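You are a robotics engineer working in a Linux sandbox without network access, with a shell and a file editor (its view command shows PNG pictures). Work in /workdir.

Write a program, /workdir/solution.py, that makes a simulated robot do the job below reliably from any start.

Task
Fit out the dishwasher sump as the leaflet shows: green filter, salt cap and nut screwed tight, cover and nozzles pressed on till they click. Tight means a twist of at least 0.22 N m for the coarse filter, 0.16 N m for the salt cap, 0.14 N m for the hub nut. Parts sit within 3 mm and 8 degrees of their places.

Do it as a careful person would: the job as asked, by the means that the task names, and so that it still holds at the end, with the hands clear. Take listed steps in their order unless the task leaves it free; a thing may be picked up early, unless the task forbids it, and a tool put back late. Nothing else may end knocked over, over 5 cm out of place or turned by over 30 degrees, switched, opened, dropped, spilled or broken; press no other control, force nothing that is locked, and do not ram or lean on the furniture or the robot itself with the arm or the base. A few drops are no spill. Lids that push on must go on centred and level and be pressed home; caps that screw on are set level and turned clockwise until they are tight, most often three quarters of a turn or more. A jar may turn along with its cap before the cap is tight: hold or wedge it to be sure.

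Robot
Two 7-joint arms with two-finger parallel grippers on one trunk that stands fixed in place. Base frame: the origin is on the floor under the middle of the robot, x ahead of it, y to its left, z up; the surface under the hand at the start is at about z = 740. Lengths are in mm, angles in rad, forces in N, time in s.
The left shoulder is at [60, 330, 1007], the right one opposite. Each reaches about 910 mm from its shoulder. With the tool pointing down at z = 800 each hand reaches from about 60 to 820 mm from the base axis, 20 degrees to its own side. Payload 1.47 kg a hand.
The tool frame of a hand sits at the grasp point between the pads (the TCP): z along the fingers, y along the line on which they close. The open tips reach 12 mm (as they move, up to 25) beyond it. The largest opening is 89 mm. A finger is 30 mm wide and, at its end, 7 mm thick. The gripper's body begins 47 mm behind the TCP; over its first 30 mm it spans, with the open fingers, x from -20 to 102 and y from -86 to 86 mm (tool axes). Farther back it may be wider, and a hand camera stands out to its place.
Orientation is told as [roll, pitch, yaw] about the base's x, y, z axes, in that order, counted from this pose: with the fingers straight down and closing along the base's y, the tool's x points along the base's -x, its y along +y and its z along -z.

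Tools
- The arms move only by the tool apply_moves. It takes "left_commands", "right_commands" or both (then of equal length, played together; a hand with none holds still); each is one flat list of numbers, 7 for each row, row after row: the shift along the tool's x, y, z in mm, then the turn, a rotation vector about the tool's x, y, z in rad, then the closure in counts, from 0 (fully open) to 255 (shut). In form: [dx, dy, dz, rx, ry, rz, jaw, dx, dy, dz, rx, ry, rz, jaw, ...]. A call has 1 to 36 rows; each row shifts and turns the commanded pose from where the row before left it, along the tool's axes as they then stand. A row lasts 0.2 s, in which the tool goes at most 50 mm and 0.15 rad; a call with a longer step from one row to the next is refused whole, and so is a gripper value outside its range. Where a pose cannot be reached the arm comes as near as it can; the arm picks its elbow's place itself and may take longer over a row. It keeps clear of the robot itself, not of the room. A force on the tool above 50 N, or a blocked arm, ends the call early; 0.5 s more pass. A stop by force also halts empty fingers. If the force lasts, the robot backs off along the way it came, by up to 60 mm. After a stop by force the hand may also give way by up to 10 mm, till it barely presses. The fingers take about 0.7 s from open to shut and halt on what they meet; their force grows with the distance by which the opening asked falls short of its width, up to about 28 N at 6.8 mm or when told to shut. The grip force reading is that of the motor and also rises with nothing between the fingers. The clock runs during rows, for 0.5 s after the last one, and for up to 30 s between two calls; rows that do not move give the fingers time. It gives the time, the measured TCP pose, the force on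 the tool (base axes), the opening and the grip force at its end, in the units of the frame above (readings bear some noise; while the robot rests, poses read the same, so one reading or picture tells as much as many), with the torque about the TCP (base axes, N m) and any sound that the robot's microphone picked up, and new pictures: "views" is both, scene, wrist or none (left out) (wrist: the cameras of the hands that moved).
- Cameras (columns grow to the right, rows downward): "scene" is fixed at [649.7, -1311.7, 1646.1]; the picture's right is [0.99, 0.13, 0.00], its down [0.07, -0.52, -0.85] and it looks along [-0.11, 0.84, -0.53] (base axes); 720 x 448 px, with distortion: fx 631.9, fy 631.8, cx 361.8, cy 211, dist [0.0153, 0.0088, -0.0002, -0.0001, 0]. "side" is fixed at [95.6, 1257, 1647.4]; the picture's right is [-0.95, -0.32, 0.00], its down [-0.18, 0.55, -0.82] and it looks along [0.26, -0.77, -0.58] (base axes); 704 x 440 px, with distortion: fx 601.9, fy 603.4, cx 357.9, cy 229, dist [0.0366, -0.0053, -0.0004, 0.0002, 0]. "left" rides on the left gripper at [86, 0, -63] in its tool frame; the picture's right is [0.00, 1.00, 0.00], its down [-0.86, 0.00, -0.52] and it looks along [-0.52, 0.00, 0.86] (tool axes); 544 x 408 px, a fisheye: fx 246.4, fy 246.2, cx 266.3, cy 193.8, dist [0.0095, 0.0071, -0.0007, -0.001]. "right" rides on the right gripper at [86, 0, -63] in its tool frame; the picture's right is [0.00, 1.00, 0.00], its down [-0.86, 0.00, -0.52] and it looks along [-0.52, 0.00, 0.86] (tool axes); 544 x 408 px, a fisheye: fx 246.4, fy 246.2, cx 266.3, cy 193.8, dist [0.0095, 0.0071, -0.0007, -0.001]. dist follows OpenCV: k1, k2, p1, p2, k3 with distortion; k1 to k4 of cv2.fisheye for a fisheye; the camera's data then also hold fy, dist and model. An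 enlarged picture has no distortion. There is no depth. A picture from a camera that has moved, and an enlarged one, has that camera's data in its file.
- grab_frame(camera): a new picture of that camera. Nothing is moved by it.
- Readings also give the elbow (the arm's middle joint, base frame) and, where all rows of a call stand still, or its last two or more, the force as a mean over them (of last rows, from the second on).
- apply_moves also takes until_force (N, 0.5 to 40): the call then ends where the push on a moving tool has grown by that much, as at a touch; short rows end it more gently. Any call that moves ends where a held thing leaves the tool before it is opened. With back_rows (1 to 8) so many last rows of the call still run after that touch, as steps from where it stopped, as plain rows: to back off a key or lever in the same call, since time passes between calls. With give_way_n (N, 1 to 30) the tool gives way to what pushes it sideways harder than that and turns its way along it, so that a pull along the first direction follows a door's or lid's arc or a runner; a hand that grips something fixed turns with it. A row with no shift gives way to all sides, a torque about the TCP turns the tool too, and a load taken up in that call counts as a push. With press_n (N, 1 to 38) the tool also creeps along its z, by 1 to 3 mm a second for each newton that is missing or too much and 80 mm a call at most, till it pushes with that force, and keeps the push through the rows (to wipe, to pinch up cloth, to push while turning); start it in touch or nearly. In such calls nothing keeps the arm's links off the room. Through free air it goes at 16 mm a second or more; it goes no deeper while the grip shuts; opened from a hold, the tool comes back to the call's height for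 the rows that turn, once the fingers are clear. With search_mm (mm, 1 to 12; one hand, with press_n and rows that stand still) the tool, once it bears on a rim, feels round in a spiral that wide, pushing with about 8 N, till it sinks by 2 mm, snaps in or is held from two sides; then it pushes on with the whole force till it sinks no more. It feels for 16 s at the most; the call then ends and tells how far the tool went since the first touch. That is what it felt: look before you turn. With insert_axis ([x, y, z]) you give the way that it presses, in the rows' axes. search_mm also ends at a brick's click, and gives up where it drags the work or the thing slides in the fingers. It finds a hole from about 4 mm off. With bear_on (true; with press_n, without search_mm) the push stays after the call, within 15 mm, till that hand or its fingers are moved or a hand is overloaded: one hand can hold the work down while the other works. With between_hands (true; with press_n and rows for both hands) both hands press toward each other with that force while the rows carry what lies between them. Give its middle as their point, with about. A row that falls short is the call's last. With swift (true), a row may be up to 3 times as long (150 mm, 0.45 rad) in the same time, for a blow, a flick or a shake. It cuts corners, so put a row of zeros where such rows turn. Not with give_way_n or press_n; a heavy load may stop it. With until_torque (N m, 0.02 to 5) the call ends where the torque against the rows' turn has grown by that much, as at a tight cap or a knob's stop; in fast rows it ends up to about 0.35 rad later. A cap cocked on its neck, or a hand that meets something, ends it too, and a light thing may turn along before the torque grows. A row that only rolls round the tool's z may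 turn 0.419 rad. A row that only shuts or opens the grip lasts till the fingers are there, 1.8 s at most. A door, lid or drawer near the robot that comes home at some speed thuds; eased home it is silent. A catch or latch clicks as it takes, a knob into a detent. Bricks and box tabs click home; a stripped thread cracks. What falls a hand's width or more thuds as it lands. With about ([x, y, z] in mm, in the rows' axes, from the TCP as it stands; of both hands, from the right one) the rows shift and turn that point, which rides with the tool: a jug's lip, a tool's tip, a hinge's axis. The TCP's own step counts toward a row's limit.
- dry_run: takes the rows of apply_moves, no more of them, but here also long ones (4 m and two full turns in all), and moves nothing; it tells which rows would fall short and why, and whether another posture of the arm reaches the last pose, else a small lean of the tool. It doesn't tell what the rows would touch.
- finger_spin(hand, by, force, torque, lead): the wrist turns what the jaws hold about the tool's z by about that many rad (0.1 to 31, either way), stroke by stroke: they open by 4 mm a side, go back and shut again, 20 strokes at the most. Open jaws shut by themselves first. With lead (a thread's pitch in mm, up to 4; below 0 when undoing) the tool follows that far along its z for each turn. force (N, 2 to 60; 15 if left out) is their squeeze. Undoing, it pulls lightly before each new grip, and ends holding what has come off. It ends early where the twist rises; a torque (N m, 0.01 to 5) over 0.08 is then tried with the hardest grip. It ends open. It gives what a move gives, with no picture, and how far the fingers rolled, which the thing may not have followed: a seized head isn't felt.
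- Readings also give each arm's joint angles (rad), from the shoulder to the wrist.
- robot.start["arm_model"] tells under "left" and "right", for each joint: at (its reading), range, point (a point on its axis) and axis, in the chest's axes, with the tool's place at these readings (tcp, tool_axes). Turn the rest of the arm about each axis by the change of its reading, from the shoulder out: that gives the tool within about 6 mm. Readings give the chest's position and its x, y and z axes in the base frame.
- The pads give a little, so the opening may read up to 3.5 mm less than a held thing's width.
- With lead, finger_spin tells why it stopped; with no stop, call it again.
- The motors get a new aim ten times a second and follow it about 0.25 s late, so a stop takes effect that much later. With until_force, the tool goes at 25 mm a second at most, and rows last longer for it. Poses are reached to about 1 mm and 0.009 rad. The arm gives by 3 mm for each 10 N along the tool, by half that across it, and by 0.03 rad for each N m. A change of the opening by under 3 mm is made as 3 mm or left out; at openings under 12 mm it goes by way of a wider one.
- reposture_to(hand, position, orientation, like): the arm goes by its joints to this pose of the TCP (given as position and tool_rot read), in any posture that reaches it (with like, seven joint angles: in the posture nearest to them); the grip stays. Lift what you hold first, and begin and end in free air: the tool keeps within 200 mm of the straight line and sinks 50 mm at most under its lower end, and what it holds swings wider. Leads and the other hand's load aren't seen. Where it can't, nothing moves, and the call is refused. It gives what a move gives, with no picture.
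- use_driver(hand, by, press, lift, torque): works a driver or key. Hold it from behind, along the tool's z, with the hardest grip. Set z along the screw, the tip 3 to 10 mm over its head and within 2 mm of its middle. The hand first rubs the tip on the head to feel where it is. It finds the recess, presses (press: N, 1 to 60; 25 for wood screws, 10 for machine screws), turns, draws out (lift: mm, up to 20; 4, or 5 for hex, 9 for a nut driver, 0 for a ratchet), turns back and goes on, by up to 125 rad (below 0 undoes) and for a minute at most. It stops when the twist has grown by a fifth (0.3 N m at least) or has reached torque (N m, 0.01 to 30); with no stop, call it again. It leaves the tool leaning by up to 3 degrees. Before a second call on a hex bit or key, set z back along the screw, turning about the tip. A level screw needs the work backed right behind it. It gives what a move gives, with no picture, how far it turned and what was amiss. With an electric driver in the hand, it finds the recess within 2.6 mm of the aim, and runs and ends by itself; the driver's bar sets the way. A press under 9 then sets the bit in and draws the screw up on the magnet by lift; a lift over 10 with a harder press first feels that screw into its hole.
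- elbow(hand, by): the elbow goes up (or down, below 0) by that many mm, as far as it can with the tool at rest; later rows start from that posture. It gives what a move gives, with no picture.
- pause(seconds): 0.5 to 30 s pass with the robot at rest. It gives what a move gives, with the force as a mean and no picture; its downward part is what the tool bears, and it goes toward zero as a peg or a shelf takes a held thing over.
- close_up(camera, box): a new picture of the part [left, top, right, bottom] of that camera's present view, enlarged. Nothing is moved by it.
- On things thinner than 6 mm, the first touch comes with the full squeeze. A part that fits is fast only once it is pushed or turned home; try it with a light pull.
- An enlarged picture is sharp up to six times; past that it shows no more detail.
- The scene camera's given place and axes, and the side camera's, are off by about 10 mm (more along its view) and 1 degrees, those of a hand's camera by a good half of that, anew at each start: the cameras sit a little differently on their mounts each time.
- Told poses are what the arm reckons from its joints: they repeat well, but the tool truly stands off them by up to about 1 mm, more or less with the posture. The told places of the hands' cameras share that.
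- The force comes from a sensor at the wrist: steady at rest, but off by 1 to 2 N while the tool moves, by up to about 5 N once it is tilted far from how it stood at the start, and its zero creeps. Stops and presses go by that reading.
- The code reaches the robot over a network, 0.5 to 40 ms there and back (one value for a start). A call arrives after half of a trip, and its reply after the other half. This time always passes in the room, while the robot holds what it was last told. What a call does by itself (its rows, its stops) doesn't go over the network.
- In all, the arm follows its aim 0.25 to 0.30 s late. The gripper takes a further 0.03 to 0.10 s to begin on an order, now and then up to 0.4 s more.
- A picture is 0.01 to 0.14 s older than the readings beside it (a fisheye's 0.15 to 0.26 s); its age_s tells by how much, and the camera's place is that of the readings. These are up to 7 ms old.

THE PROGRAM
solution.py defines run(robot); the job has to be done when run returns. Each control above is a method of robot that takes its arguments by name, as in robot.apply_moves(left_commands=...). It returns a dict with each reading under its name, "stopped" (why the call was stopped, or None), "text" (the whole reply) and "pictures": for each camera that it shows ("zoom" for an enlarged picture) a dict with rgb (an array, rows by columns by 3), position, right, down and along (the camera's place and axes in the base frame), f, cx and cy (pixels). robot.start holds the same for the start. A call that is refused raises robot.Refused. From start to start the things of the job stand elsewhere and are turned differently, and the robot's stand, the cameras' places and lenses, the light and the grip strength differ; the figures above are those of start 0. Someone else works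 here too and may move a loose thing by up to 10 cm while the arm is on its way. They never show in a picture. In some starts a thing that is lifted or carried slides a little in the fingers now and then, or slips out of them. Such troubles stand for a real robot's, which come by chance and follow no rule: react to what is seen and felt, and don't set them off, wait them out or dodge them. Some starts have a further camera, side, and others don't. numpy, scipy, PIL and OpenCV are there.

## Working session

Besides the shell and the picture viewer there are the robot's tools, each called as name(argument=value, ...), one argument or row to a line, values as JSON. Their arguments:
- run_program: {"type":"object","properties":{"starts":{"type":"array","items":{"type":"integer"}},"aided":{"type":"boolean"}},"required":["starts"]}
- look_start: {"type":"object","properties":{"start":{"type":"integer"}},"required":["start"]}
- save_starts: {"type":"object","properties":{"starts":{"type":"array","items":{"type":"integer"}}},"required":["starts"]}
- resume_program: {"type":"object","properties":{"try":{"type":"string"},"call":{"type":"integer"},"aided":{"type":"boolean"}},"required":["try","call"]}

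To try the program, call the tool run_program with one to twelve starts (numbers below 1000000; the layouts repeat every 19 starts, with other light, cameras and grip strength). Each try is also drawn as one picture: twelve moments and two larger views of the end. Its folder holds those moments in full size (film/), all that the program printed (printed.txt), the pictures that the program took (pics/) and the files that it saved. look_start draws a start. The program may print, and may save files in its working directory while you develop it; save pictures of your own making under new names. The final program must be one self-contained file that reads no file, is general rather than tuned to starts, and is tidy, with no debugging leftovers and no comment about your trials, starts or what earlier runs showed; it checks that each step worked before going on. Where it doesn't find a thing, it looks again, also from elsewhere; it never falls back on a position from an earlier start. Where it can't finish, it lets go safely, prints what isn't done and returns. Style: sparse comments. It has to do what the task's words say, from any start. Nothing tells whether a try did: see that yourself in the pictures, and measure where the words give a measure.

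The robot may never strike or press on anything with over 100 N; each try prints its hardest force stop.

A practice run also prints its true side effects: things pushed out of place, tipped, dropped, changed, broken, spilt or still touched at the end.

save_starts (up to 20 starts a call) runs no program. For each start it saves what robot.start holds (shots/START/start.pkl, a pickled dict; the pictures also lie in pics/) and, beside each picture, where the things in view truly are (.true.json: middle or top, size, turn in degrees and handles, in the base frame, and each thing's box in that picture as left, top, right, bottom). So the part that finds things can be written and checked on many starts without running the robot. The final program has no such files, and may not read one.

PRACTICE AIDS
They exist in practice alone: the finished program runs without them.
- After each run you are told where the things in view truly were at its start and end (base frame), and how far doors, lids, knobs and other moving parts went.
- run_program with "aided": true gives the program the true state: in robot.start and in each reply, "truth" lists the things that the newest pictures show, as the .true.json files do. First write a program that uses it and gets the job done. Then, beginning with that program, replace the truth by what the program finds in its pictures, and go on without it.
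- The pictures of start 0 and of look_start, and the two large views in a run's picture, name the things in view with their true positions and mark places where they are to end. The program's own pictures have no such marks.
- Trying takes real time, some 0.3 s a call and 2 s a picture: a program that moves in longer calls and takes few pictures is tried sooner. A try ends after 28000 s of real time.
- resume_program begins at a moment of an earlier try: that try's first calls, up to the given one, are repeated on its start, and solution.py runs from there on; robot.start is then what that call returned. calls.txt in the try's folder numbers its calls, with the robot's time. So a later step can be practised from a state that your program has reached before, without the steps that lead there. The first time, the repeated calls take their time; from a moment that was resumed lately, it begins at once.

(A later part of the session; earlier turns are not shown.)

View /tmp/o.png

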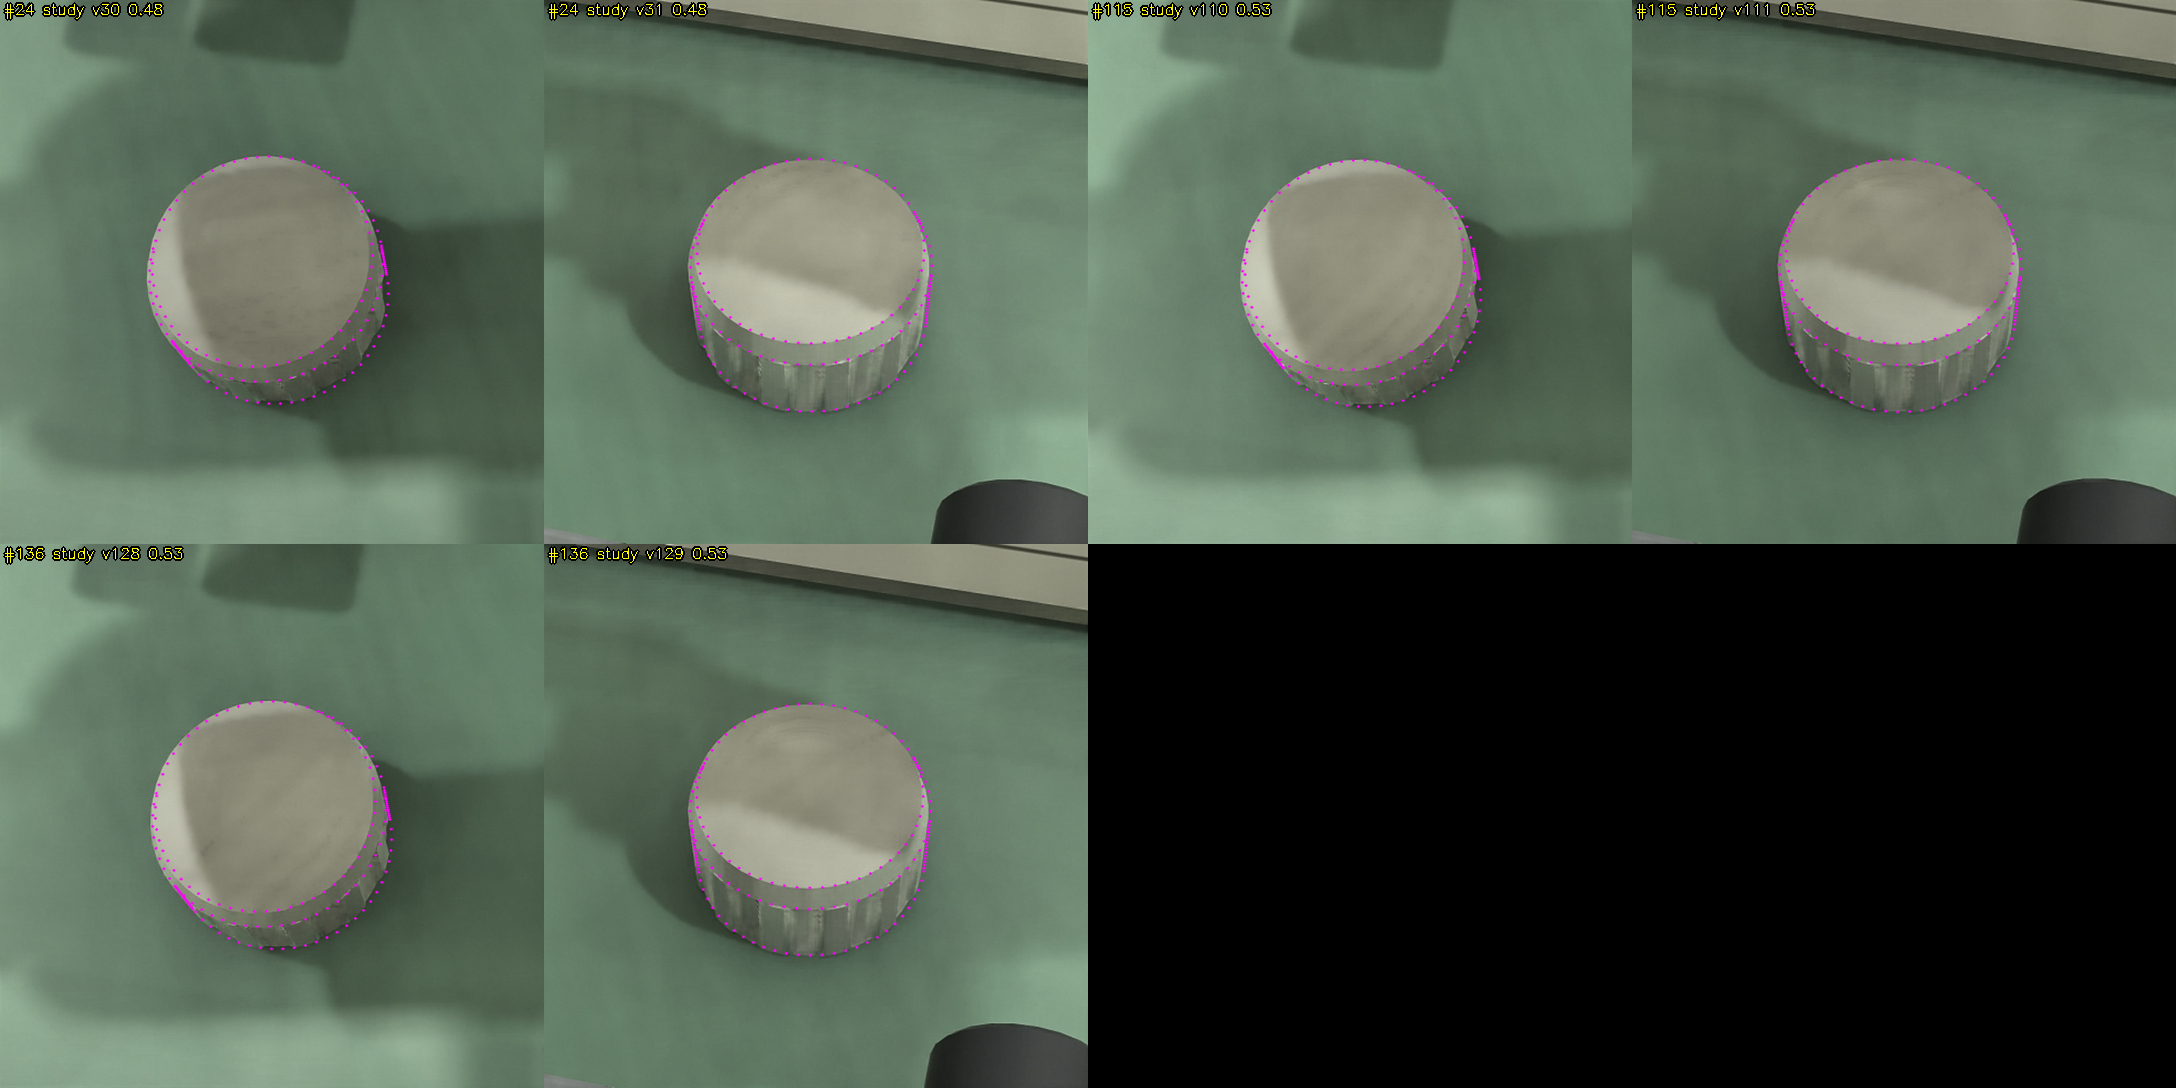

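```bash
cd /workdir; cat src/c2_spot.py src/f_robot.py
```

```text
# ---------------------------------------------------------------- finding things

CORNER, EXTENT, CELL = np.array([120, -800]), np.array([880, 1600]), 2


class Atlas:
    """Top views of the table, put together from many pictures."""

    def __init__(self, views):
        self.views, self.layers = views, []
        self.xs, self.ys = (np.arange(low, low + size, CELL) for low, size in zip(CORNER, EXTENT))
        for view in views:
            rgb = cv2.GaussianBlur(view.rgb, (0, 0), 1.0)
            pixels = np.stack(np.meshgrid(*(np.arange(4, n, 8) for n in view.size)), -1)
            flat = pixels.reshape(-1, 2)
            weight = np.maximum(-view.rays(flat)[:, 2], 0) ** 6 * view.shows(view.at_height(flat, TABLE))
            weight = cv2.resize(weight.reshape(pixels.shape[:2]), rgb.shape[1::-1])
            weight *= np.interp(np.median(rgb, axis=2), [240, 252], [1, 0.1])
            self.layers.append((rgb, weight.astype(np.float32), view.shares))

    def table(self):
        """The cells of the table's top, whose ends are taken from its front half."""
        mint = ndimage.binary_opening(self.level("mint", TABLE)[0] > 0.5, iterations=8)
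        rows, table = np.flatnonzero(mint.sum(1) > 60), np.zeros_like(mint)
        if len(rows):
            columns = np.flatnonzero(mint[rows[0]:rows[0] + 175].sum(0) > 12)
            table[rows[0]:rows[-1], columns[0]:columns[-1]] = True
        return table

    def level(self, colour, z):
        """For each cell at the height z: how surely it has this colour, and its edge as (cos, sin) of twice its angle."""
        size = (len(self.ys), len(self.xs))
        sums, weights = np.zeros((3, *size[::-1]), np.float32), 0.003
        for view, (rgb, weight, shares) in zip(self.views, self.layers):
            plane = np.c_[CELL * Y, CELL * X, [self.xs[0], self.ys[0], z] - view.camera.p]
            warp = np.array([[view.f, 0, view.centre[0]], [0, view.f, view.centre[1]], [0, 0, 1]]) @ view.camera.R.T @ plane
            layers = 16 * np.sqrt(rgb + np.float32(8)), weight, shares.get(colour, shares["mint"]) / np.float32(255)
            tones, weight, share = (cv2.warpPerspective(layer, warp, size, flags=cv2.INTER_LINEAR | cv2.WARP_INVERSE_MAP)
                                    for layer in layers)
            ahead = warp[2, 0] * np.arange(size[0]) + warp[2, 1] * np.arange(size[1])[:, None] + warp[2, 2] > 0
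            weight = cv2.erode(weight, None) * ahead
            gx, gy = cv2.Sobel(tones, -1, 0, 1) / 8, cv2.Sobel(tones, -1, 1, 0) / 8
            xx, yy, xy = (gx * gx).sum(2), (gy * gy).sum(2), (gx * gy).sum(2)
            if colour == "print":
                share = (1 - share) * (0.6 + (xx + yy) / (xx + yy + 30))
            sums += weight * np.array([share, (xx - yy) / (xx + yy + 30), 2 * xy / (xx + yy + 30)])
            weights = weights + weight
        return sums / weights

    def places(self, kind, floor, allowed, count):
        """Where colour and edges are most like the kind seen from above: (likeness, x, y, yaw)."""
        shape = Shape(kind.shape.solids, kind.shape.rims, step=1)
        rest = resting(shape, kind.tilts[0], 0, 0, 0, 0)
        span = CELL * np.arange(-int(shape.radius / CELL) - 6, int(shape.radius / CELL) + 7)
        relief = shape.relief(rest, span, span)
        height, body = np.median(relief[relief > 0]), relief > 0
        fringe = ndimage.binary_dilation(body, iterations=4) & ~ndimage.binary_dilation(body)
        points, tangents = shape.edges(rest.local(1e4 * Z + X))
        points, tangents = rest(points), tangents @ rest.R.T
        kept = np.abs(points[:, 2] - height) < 10
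        if kind is LEAFLET:
            fringe[span > -30], kept = False, kept & (points[:, 0] < -49)
        doubled = 2 * np.arctan2(tangents[kept, 0], -tangents[kept, 1])
        kernels = [body / body.sum() - fringe / fringe.sum()] + [
            np.histogram2d(*points[kept, :2].T, 2 * [np.r_[span, span[-1] + CELL] - CELL / 2], weights=part)[0] / kept.sum()
            for part in (np.cos(doubled), np.sin(doubled))]
        share, cos, sin = self.level(kind.colour, floor + height)
        yaws = np.arange(-0.8, 0.8, 0.03) if kind is LEAFLET else np.arange(0, np.pi, min(0.1, 6 / shape.radius))
        best, turned, found = np.full_like(share, -1), np.zeros_like(share), []
        for yaw in yaws if shape.radius > 60 else [0.0]:
            spin = cv2.getRotationMatrix2D(((len(span) - 1) / 2,) * 2, np.degrees(yaw), 1)
            blob, u, v = (cv2.warpAffine(kernel.astype(np.float32), spin, kernel.shape) for kernel in kernels)
            c, s = np.cos(2 * yaw), np.sin(2 * yaw)
            likeness = cv2.filter2D(share, -1, blob) + cv2.filter2D(cos, -1, c * u - s * v) + cv2.filter2D(sin, -1, s * u + c * v)
            better = allowed & (likeness > best)
            best[better], turned[better] = likeness[better], yaw
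        for _ in range(count):
            i, j = np.unravel_index(best.argmax(), best.shape)
            found.append((float(best[i, j]), self.xs[i], self.ys[j], float(turned[i, j])))
            best[np.hypot(self.xs[:, None] - self.xs[i], self.ys - self.ys[j]) < 0.8 * shape.radius] = -1
        return found


def resting(shape, tilt, yaw, x, y, floor):
    """The pose in which a shape leans toward yaw by tilt, with its middle over (x, y) and its foot on the floor."""
    R = turn(yaw * Z) @ turn(tilt * Y)
    return Pose([*([x, y] - (R @ shape.centre)[:2]), floor - min(0, (shape.points @ R[2]).min())], R)


def rest_poses(kind, x, y, yaw, floor, tilts):
    """First guesses for a thing at this place: level or propped on an edge, and in its other ways of lying."""
    if kind in FIXTURES:
        return [resting(kind.shape, 0, yaw + half, x, y, floor) for half in (0, np.pi)[:1 if kind is LEAFLET else 2]]
    spins = [yaw] if kind.shape.radius > 60 else np.arange(0, TAU / kind.folds - 0.1, 0.36) if kind.folds else [0.0]
    prop, poses = min(0.3, 6 / kind.shape.radius), []
    for tilt in tilts:
        for lean, way in ([(tilt, way) for way in np.arange(10) * TAU / 10] if 0 < tilt < 3 else
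                          [(tilt, 0)] + [(tilt + prop, way) for way in np.arange(4) * TAU / 4]):
            poses += [resting(kind.shape, lean, way, x, y, floor).spun(spin - way * bool(kind.folds)) for spin in spins]
    return poses


def best_fit(kind, poses, views, known, finest):
    """Fits from each first guess roughly, and from the best of them finely: (pose, score)."""
    def scored(pose, views, spreads):
        pose, agreement = fit(kind.shape, pose, views, spreads, known)
        overlap = np.mean([view.overlap(kind, pose) for view in views]) if kind in STEPS else 1
        return pose, agreement * min(1, overlap / 0.22) + 0.5 * overlap

    spreads = (10, 8, 6, 5, 4, 3, 2, 1.5) if kind is SUMP else (4, 3, 2, 1.5)
    rough = sorted((scored(pose, views[:2], spreads) for pose in poses), key=lambda each: -each[1])
    return max((scored(pose, views, np.geomspace(2, finest, 7)) for pose, _ in rough[:3]), key=lambda each: each[1])


def facing(views, point, count):
    """The views that show the point from most nearly above."""
    showing = [view for view in views if view.shows(point[None])[0]]
    return sorted(showing or views, key=lambda view: unit(point - view.camera.p)[2])[:count]


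# ---------------------------------------------------------------- getting about and looking round

class Cell:
    """The two hands and what they know of the table."""

    def __init__(self, robot):
        readings = dict(robot.start)
        self.hands = [Hand(robot, side, readings) for side in ("left", "right")]
        self.things, self.table, self.unknown, self.room = [], None, FURNITURE, TABLE
        self.dice, self.daring, self.upset = np.random.default_rng(0), 0.0, False

    def the(self, kind):
        return next((thing for thing in self.things if thing.kind is kind), None)

    def others(self, *things):
        return [thing for thing in self.things if thing not in things and not thing.lost]

    def terrain(self, *without, besides=()):
        return Terrain([*self.others(*without), *besides], np.maximum(self.unknown, self.room))

    def nearest(self, point):
        return min(self.hands, key=lambda hand: norm(point - hand.shoulder))

    def arm_clear(self, hand, terrain, joints):
        """Which of these postures keep the arm off the things and off the robot itself."""
        limbs, other = hand.chain.limbs(joints), self.hands[hand is self.hands[0]]
        gripper = hand.chain.carry(joints, gripper_points(round(OPEN))[1][::8])
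        clear = terrain.gap(limbs, 50) > 50
        for points, post, room in ((limbs, other.shoulder, 215), (limbs, other.home.p, 180), (limbs, MAST, 115),
                                   (gripper, other.shoulder, 150), (gripper, hand.shoulder, 88), (gripper, MAST, 150)):
            clear &= np.linalg.norm((points - post)[..., :2], axis=-1).min(-1) > room
        return clear

    def rate(self, hand, terrain, stances):
        """Gives each stance its posture, and adds to its cost how cramped it is."""
        for stance in stances:
            stance.hand = hand
            stance.cost += stance.crowding(terrain) + self.daring * self.dice.random()
        free = [stance for stance in stances if stance.cost < np.inf]
        if free:
            joints = hand.postures([stance.tool for stance in free])
            leads = hand.chain.near([stance.tool + stance.lead for stance in free], joints)
            slack = np.minimum(hand.chain.slack(joints), hand.chain.slack(leads) + 0.05)
            fine = self.arm_clear(hand, terrain, np.nan_to_num(joints)) & self.arm_clear(hand, terrain, np.nan_to_num(leads))
            costs = 6 * np.maximum(0.35 - slack, 0) + 0.05 * np.abs(joints - hand.joints).sum(1)
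            costs += sum(4 * (np.abs(joints - posture).max(1) < 0.25) for posture in hand.shunned)
            for stance, posture, room, cost in zip(free, joints, slack, np.where(fine & (slack > 0.1), costs, np.inf)):
                stance.joints, stance.slack, stance.cost = posture, room, stance.cost + cost

    def choose(self, hand, terrain, stances, limit=np.inf):
        """The cheapest stance that the hand can take, or None."""
        stances, best = sorted(stances, key=lambda stance: stance.cost), None
        for first in range(0, len(stances), 36):
            batch = [stance for stance in stances[first:first + 36] if stance.cost < limit]
            self.rate(hand, terrain, batch)
            for stance in batch:
                if stance.cost < limit:
                    best, limit = stance, stance.cost
        return best

    def cross(self, hand, goal, joints):
        """Goes up, over and down to the goal, no higher than it must."""
        terrain, chain = self.terrain(hand.load), hand.chain
        fingers, body = gripper_points(round(hand.width))
        points = np.r_[fingers[::5], body, hand.hold.tool.local(hand.load.kind.shape.points[::3]) if hand.load else body[:0]]
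        for level in np.arange(min(hand.aim.p[2], goal.p[2]), 1200, 25):
            start, end = hand.raised(hand.aim, level), hand.raised(goal, level)
            ends = chain.near([start, end], [hand.joints, joints])
            if chain.slack(ends[int(start is hand.aim):]).min() < -0.1 or np.isnan(ends).any():
                continue
            stops = chain.stops(*ends)
            path = np.concatenate([np.linspace(a, b, 24) for a, b in zip([ends[0]] + stops, stops)])
            if terrain.gap(chain.carry(path, points), 15).min() > 16 and terrain.gap(chain.limbs(path), 50).min() > 50:
                if start is not hand.aim:
                    hand.go(hand.aim + min(30, level - hand.aim.p[2]) * Z, start)
                with contextlib.suppress(Refusal):
                    hand.glide(end, ends[1])
                    if end is not goal:
                        hand.go(goal + min(30, level - goal.p[2]) * Z, goal, pace=30)
                    return
        raise Refusal(f"no free way was found for the {hand.side} hand")

    def park(self, hand):
        if norm(hand.aim.p - hand.home.p) > 20:
            self.cross(hand, hand.home, hand.chain.postures([hand.home])[0])

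    def travel(self, hand, goal, joints):
        """Goes to the goal with the other hand out of the way. A posture that can't be got to is shunned from then on."""
        self.park(self.hands[hand is self.hands[0]])
        hand.shunned.append(joints)
        try:
            self.cross(hand, goal, joints)
        except Refusal:
            self.cross(hand, hand.midway, hand.chain.postures([hand.midway])[0])
            self.cross(hand, goal, joints)
        hand.shunned.pop()

    def look(self, hand, point, radius, *subjects):
        """A picture in which all but the subjects count as standing in the way."""
        if hand.load:
            hand.load.put(hand.carried)
        blinds = [(thing.kind.shape, thing.pose) for thing in self.others(*subjects)
                  if thing.kind not in FIXTURES[1:] and norm(thing.centre - point) < thing.kind.shape.radius + radius + 80]
        return hand.look(point, radius, blinds)

    def go_see(self, hand, point, distance, wish, *subjects):
        """Goes to the vantage that `wish(tool, line of sight)` likes best."""
        hand.set_jaws(OPEN)
        around, stances = self.terrain(*subjects), []
        for tool, ray, lean, farther in vantages(hand, point, distance):
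            hidden = around.gap(point - np.outer(np.arange(12, distance, 6), ray), 5) < 0
            stances.append(Stance(tool, OPEN, cost=wish(tool, ray) + lean + farther / 50 + 3 * hidden, lead=-12 * Z))
        stance = self.choose(hand, self.terrain(), stances)
        if not stance:
            raise Setback(f"the {hand.side} hand found no place to look from")
        self.travel(hand, stance.tool, stance.joints)
        hand.rest()

    def visit(self, hand, point, radius, distance, wish, *subjects):
        self.go_see(hand, point, distance, wish, *subjects)
        return self.look(hand, point, radius, *subjects)

    def circle(self, hand, point, radius, distance, *subjects):
        """Two pictures from different sides."""
        first = self.visit(hand, point, radius, distance, lambda tool, ray: 0, *subjects)
        return [first, self.visit(hand, point, radius, distance, lambda tool, ray: unlike(ray, point - first.camera.p), *subjects)]

    def survey(self):
        views = []
        for hand in self.hands:
            for k, y in enumerate((520, 310, 105)):
                for x in (330, 520, 700)[::(-1) ** k]:
                    point = np.array([x, y * hand.outward, TABLE])
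                    views.append(self.visit(hand, point, 175, 450, lambda tool, ray: 6 * abs(angle(ray, -Z) - 0.15), *self.things))
            hand.lens.table = table_tone(views[-9:])
        return Atlas(views)

    def spot(self, atlas, kind, floor, x, y, yaw, tilts):
        """A first fit to pictures from afar: (pose, score)."""
        views = facing(atlas.views, np.array([x, y, floor]), 1 if kind is SUMP else 3)
        known = doubt((30, 30, 8 if kind is SUMP else 2), (0.01, 0.01, 0.3)) if kind in FIXTURES else doubt((5, 5, 3), 0.3)
        return best_fit(kind, rest_poses(kind, x, y, yaw, floor, tilts), views, known, 1.0)

    def free_cells(self, things):
        return self.table & (Terrain(things).plain[::CELL, ::CELL] < TABLE + 1)

    def find_fixture(self, atlas, kind):
        allowed = ndimage.binary_erosion(self.free_cells([] if kind is SUMP else self.others()), iterations=28)
        if kind is LEAFLET:
            allowed = np.outer(atlas.xs > self.the(SUMP).centre[0] + 150, np.ones(len(atlas.ys), bool))
        places = [place for place in atlas.places(kind, TABLE, allowed, 3) if place[0] > 0.3]
        if not places:
            raise Setback(f"the {kind.name} was not seen")
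        if kind is LEAFLET:
            return resting(kind.shape, 0, places[0][3], *places[0][1:3], TABLE)
        fits = [(likeness, *self.spot(atlas, kind, TABLE, *place, [0])) for likeness, *place in places if likeness > 0.6 * places[0][0]]
        pose = max(fits, key=lambda each: 0.3 * each[0] + each[2])[1]
        return Pose([*pose.p[:2], TABLE], turn(pose.yaw * Z))

    def find_parts(self, atlas):
        """Gives the likeliest places to the parts, each place to one: first those that a fit bears out, then the rest."""
        wanted, fixtures = collections.Counter(STEPS), Terrain(self.things)
        allowed = self.free_cells([self.the(SUMP), self.the(LEAFLET)])
        places = [(*place, kind) for kind in wanted for place in atlas.places(kind, TABLE + BOARD, allowed, wanted[kind] + 15)]
        places.sort(key=lambda place: -place[0] - place[4].shape.radius / 300)
        for least, (likeness, x, y, yaw, kind) in itertools.product((LIKELY, 0), places):
            point = np.array([x, y, TABLE])
            if wanted[kind] and Terrain(thing for thing in self.things if thing.kind in STEPS).height(point, 5) == TABLE:
                pose, score = self.spot(atlas, kind, float(fixtures.height(point)), x, y, yaw, kind.tilts[:1])
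                if score > least:
                    wanted[kind] -= 1
                    self.things.append(Thing(kind, pose))
        for kind in wanted.elements():
            self.things.append(Thing(kind, Pose(self.the(SUMP).centre)))
            self.things[-1].lost = True

    def calibrate(self, hand):
        """Finds how the hand's camera sits by looking at the sump from all round, and levels the hand's readings."""
        sump, views = self.the(SUMP), []
        point = sump.pose([0, 0, DECK + 10])

        def fresh(tool, ray):
            nearest = min((norm(turn_of(tool.R @ view.tool.R.T)) for view in views), default=2)
            leaning = min((angle(tool.axis, view.tool.axis) for view in views), default=1)
            return 2 * max(0, 1.1 - nearest) + 12 * max(0, 0.3 - leaning)

        for _ in range(6):
            views.append(self.visit(hand, point, 150, 280, fresh, sump))
        level, lens = doubt((30, 30, 5), (0.003, 0.003, 0.2)), hand.lens
        for start in (0 * Z, 10 * Z, -10 * Z, 8 * X, -8 * X, 8 * Y, -8 * Y):
            lens.mount = lens.told @ Pose(start)
            pose, _ = fit(SUMP.shape, sump.pose, views, np.geomspace(14, 5, 11), level, None, lens)
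            pose, agreement = fit(SUMP.shape, pose, views, np.geomspace(4, 0.4, 11), level, Pose(pose.p, turn(pose.yaw * Z)), lens)
            if agreement > 0.48:
                break
        else:
            lens.mount = lens.told
            raise Setback(f"the {hand.side} camera did not make out the sump")
        shift = (TABLE - pose.p[2]) * Z if hand is self.hands[0] else sump.pose.p - pose.p
        hand.offset, hand.aim = hand.offset + shift, hand.aim + shift
        sump.put(Pose(pose.p + shift, turn(pose.yaw * Z)))

    def settle(self, part, views):
        """Refits a part with what it rests on taken into account."""
        kind, pose, terrain = part.kind, part.pose, self.terrain(part)
        tilt = min(kind.tilts, key=lambda tilt: abs(tilt - part.tilt))
        if abs(tilt - part.tilt) < 0.12:
            level = pose.turned(swing(pose.axis, turn(bearing(pose.axis) * Z) @ turn(tilt * Y) @ Z), part.centre)
            points = level(kind.shape.points)
            sunk = terrain.gap(points, 0)
            if abs(sunk) < 2.5 and np.ptp(terrain.height(points[points[:, 2] < points[:, 2].min() + 3], 1)) < 1 or (
                    abs(sunk) < 2.5 and abs(tilt - part.tilt) < 0.03):
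                sway = (0.003, 0.003, 0.3)
                part.put(fit(kind.shape, level + -sunk * Z, views, FINE, doubt((5, 5, 0.3), sway))[0])

    def study(self, hand, part):
        """Pins down how a part lies, from near by. False if it isn't where it was thought to be."""
        kind, point, radius = part.kind, part.centre, part.kind.shape.radius
        views = self.circle(hand, point, radius + 18, 145 + 1.1 * radius, part)
        floor, best = float(self.terrain(part).height(point)), (part.pose, 0)
        for tilts in (kind.tilts[:1], kind.tilts[1:], kind.tilts[:1]):
            poses = [part.pose] + rest_poses(kind, *best[0](kind.shape.centre)[:2], part.pose.yaw, floor, tilts)
            best = max(best, best_fit(kind, poses, views, doubt(10, 0.5), 0.3), key=lambda each: each[1])
            if best[1] > SURE:
                break
        if best[1] < LIKELY:
            return False
        part.put(best[0])
        self.settle(part, views)
        return True

    def search(self, part):
        """Looks for a part round its last place, and then all over the table."""
        kind, last = part.kind, part.centre
        for wide in (False, True):
            part.lost = True
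            atlas = self.survey() if wide else Atlas(self.circle(self.nearest(last), last, 170, 330, part))
            known = [thing for thing in self.others() if thing.kind in STEPS and (thing.base or thing.kind is kind or not wide)]
            fits = []
            for floor in (TABLE + BOARD, TABLE + DECK):
                allowed = self.free_cells(known + [self.the(LEAFLET)])
                allowed &= self.free_cells([self.the(SUMP)]) == (floor < TABLE + DECK)
                for likeness, x, y, yaw in atlas.places(kind, floor, allowed, 12 if wide and floor < TABLE + DECK else 3):
                    if likeness > 0.25:
                        ground = float(self.terrain().height(np.array([x, y, 0])))
                        fits.append(self.spot(atlas, kind, ground, x, y, yaw, kind.tilts))
            for pose, score in sorted(fits, key=lambda each: -each[1])[:3 if wide else 1]:
                part.put(pose)
                if self.study(self.nearest(part.centre), part):
                    for other in self.others(part):
                        other.lost = other.kind in STEPS and not other.base and norm(other.centre - part.centre) < 12
                    return
        part.place, part.lost = Pose(last), True
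        raise Setback(f"the {kind.name} was not found")
```

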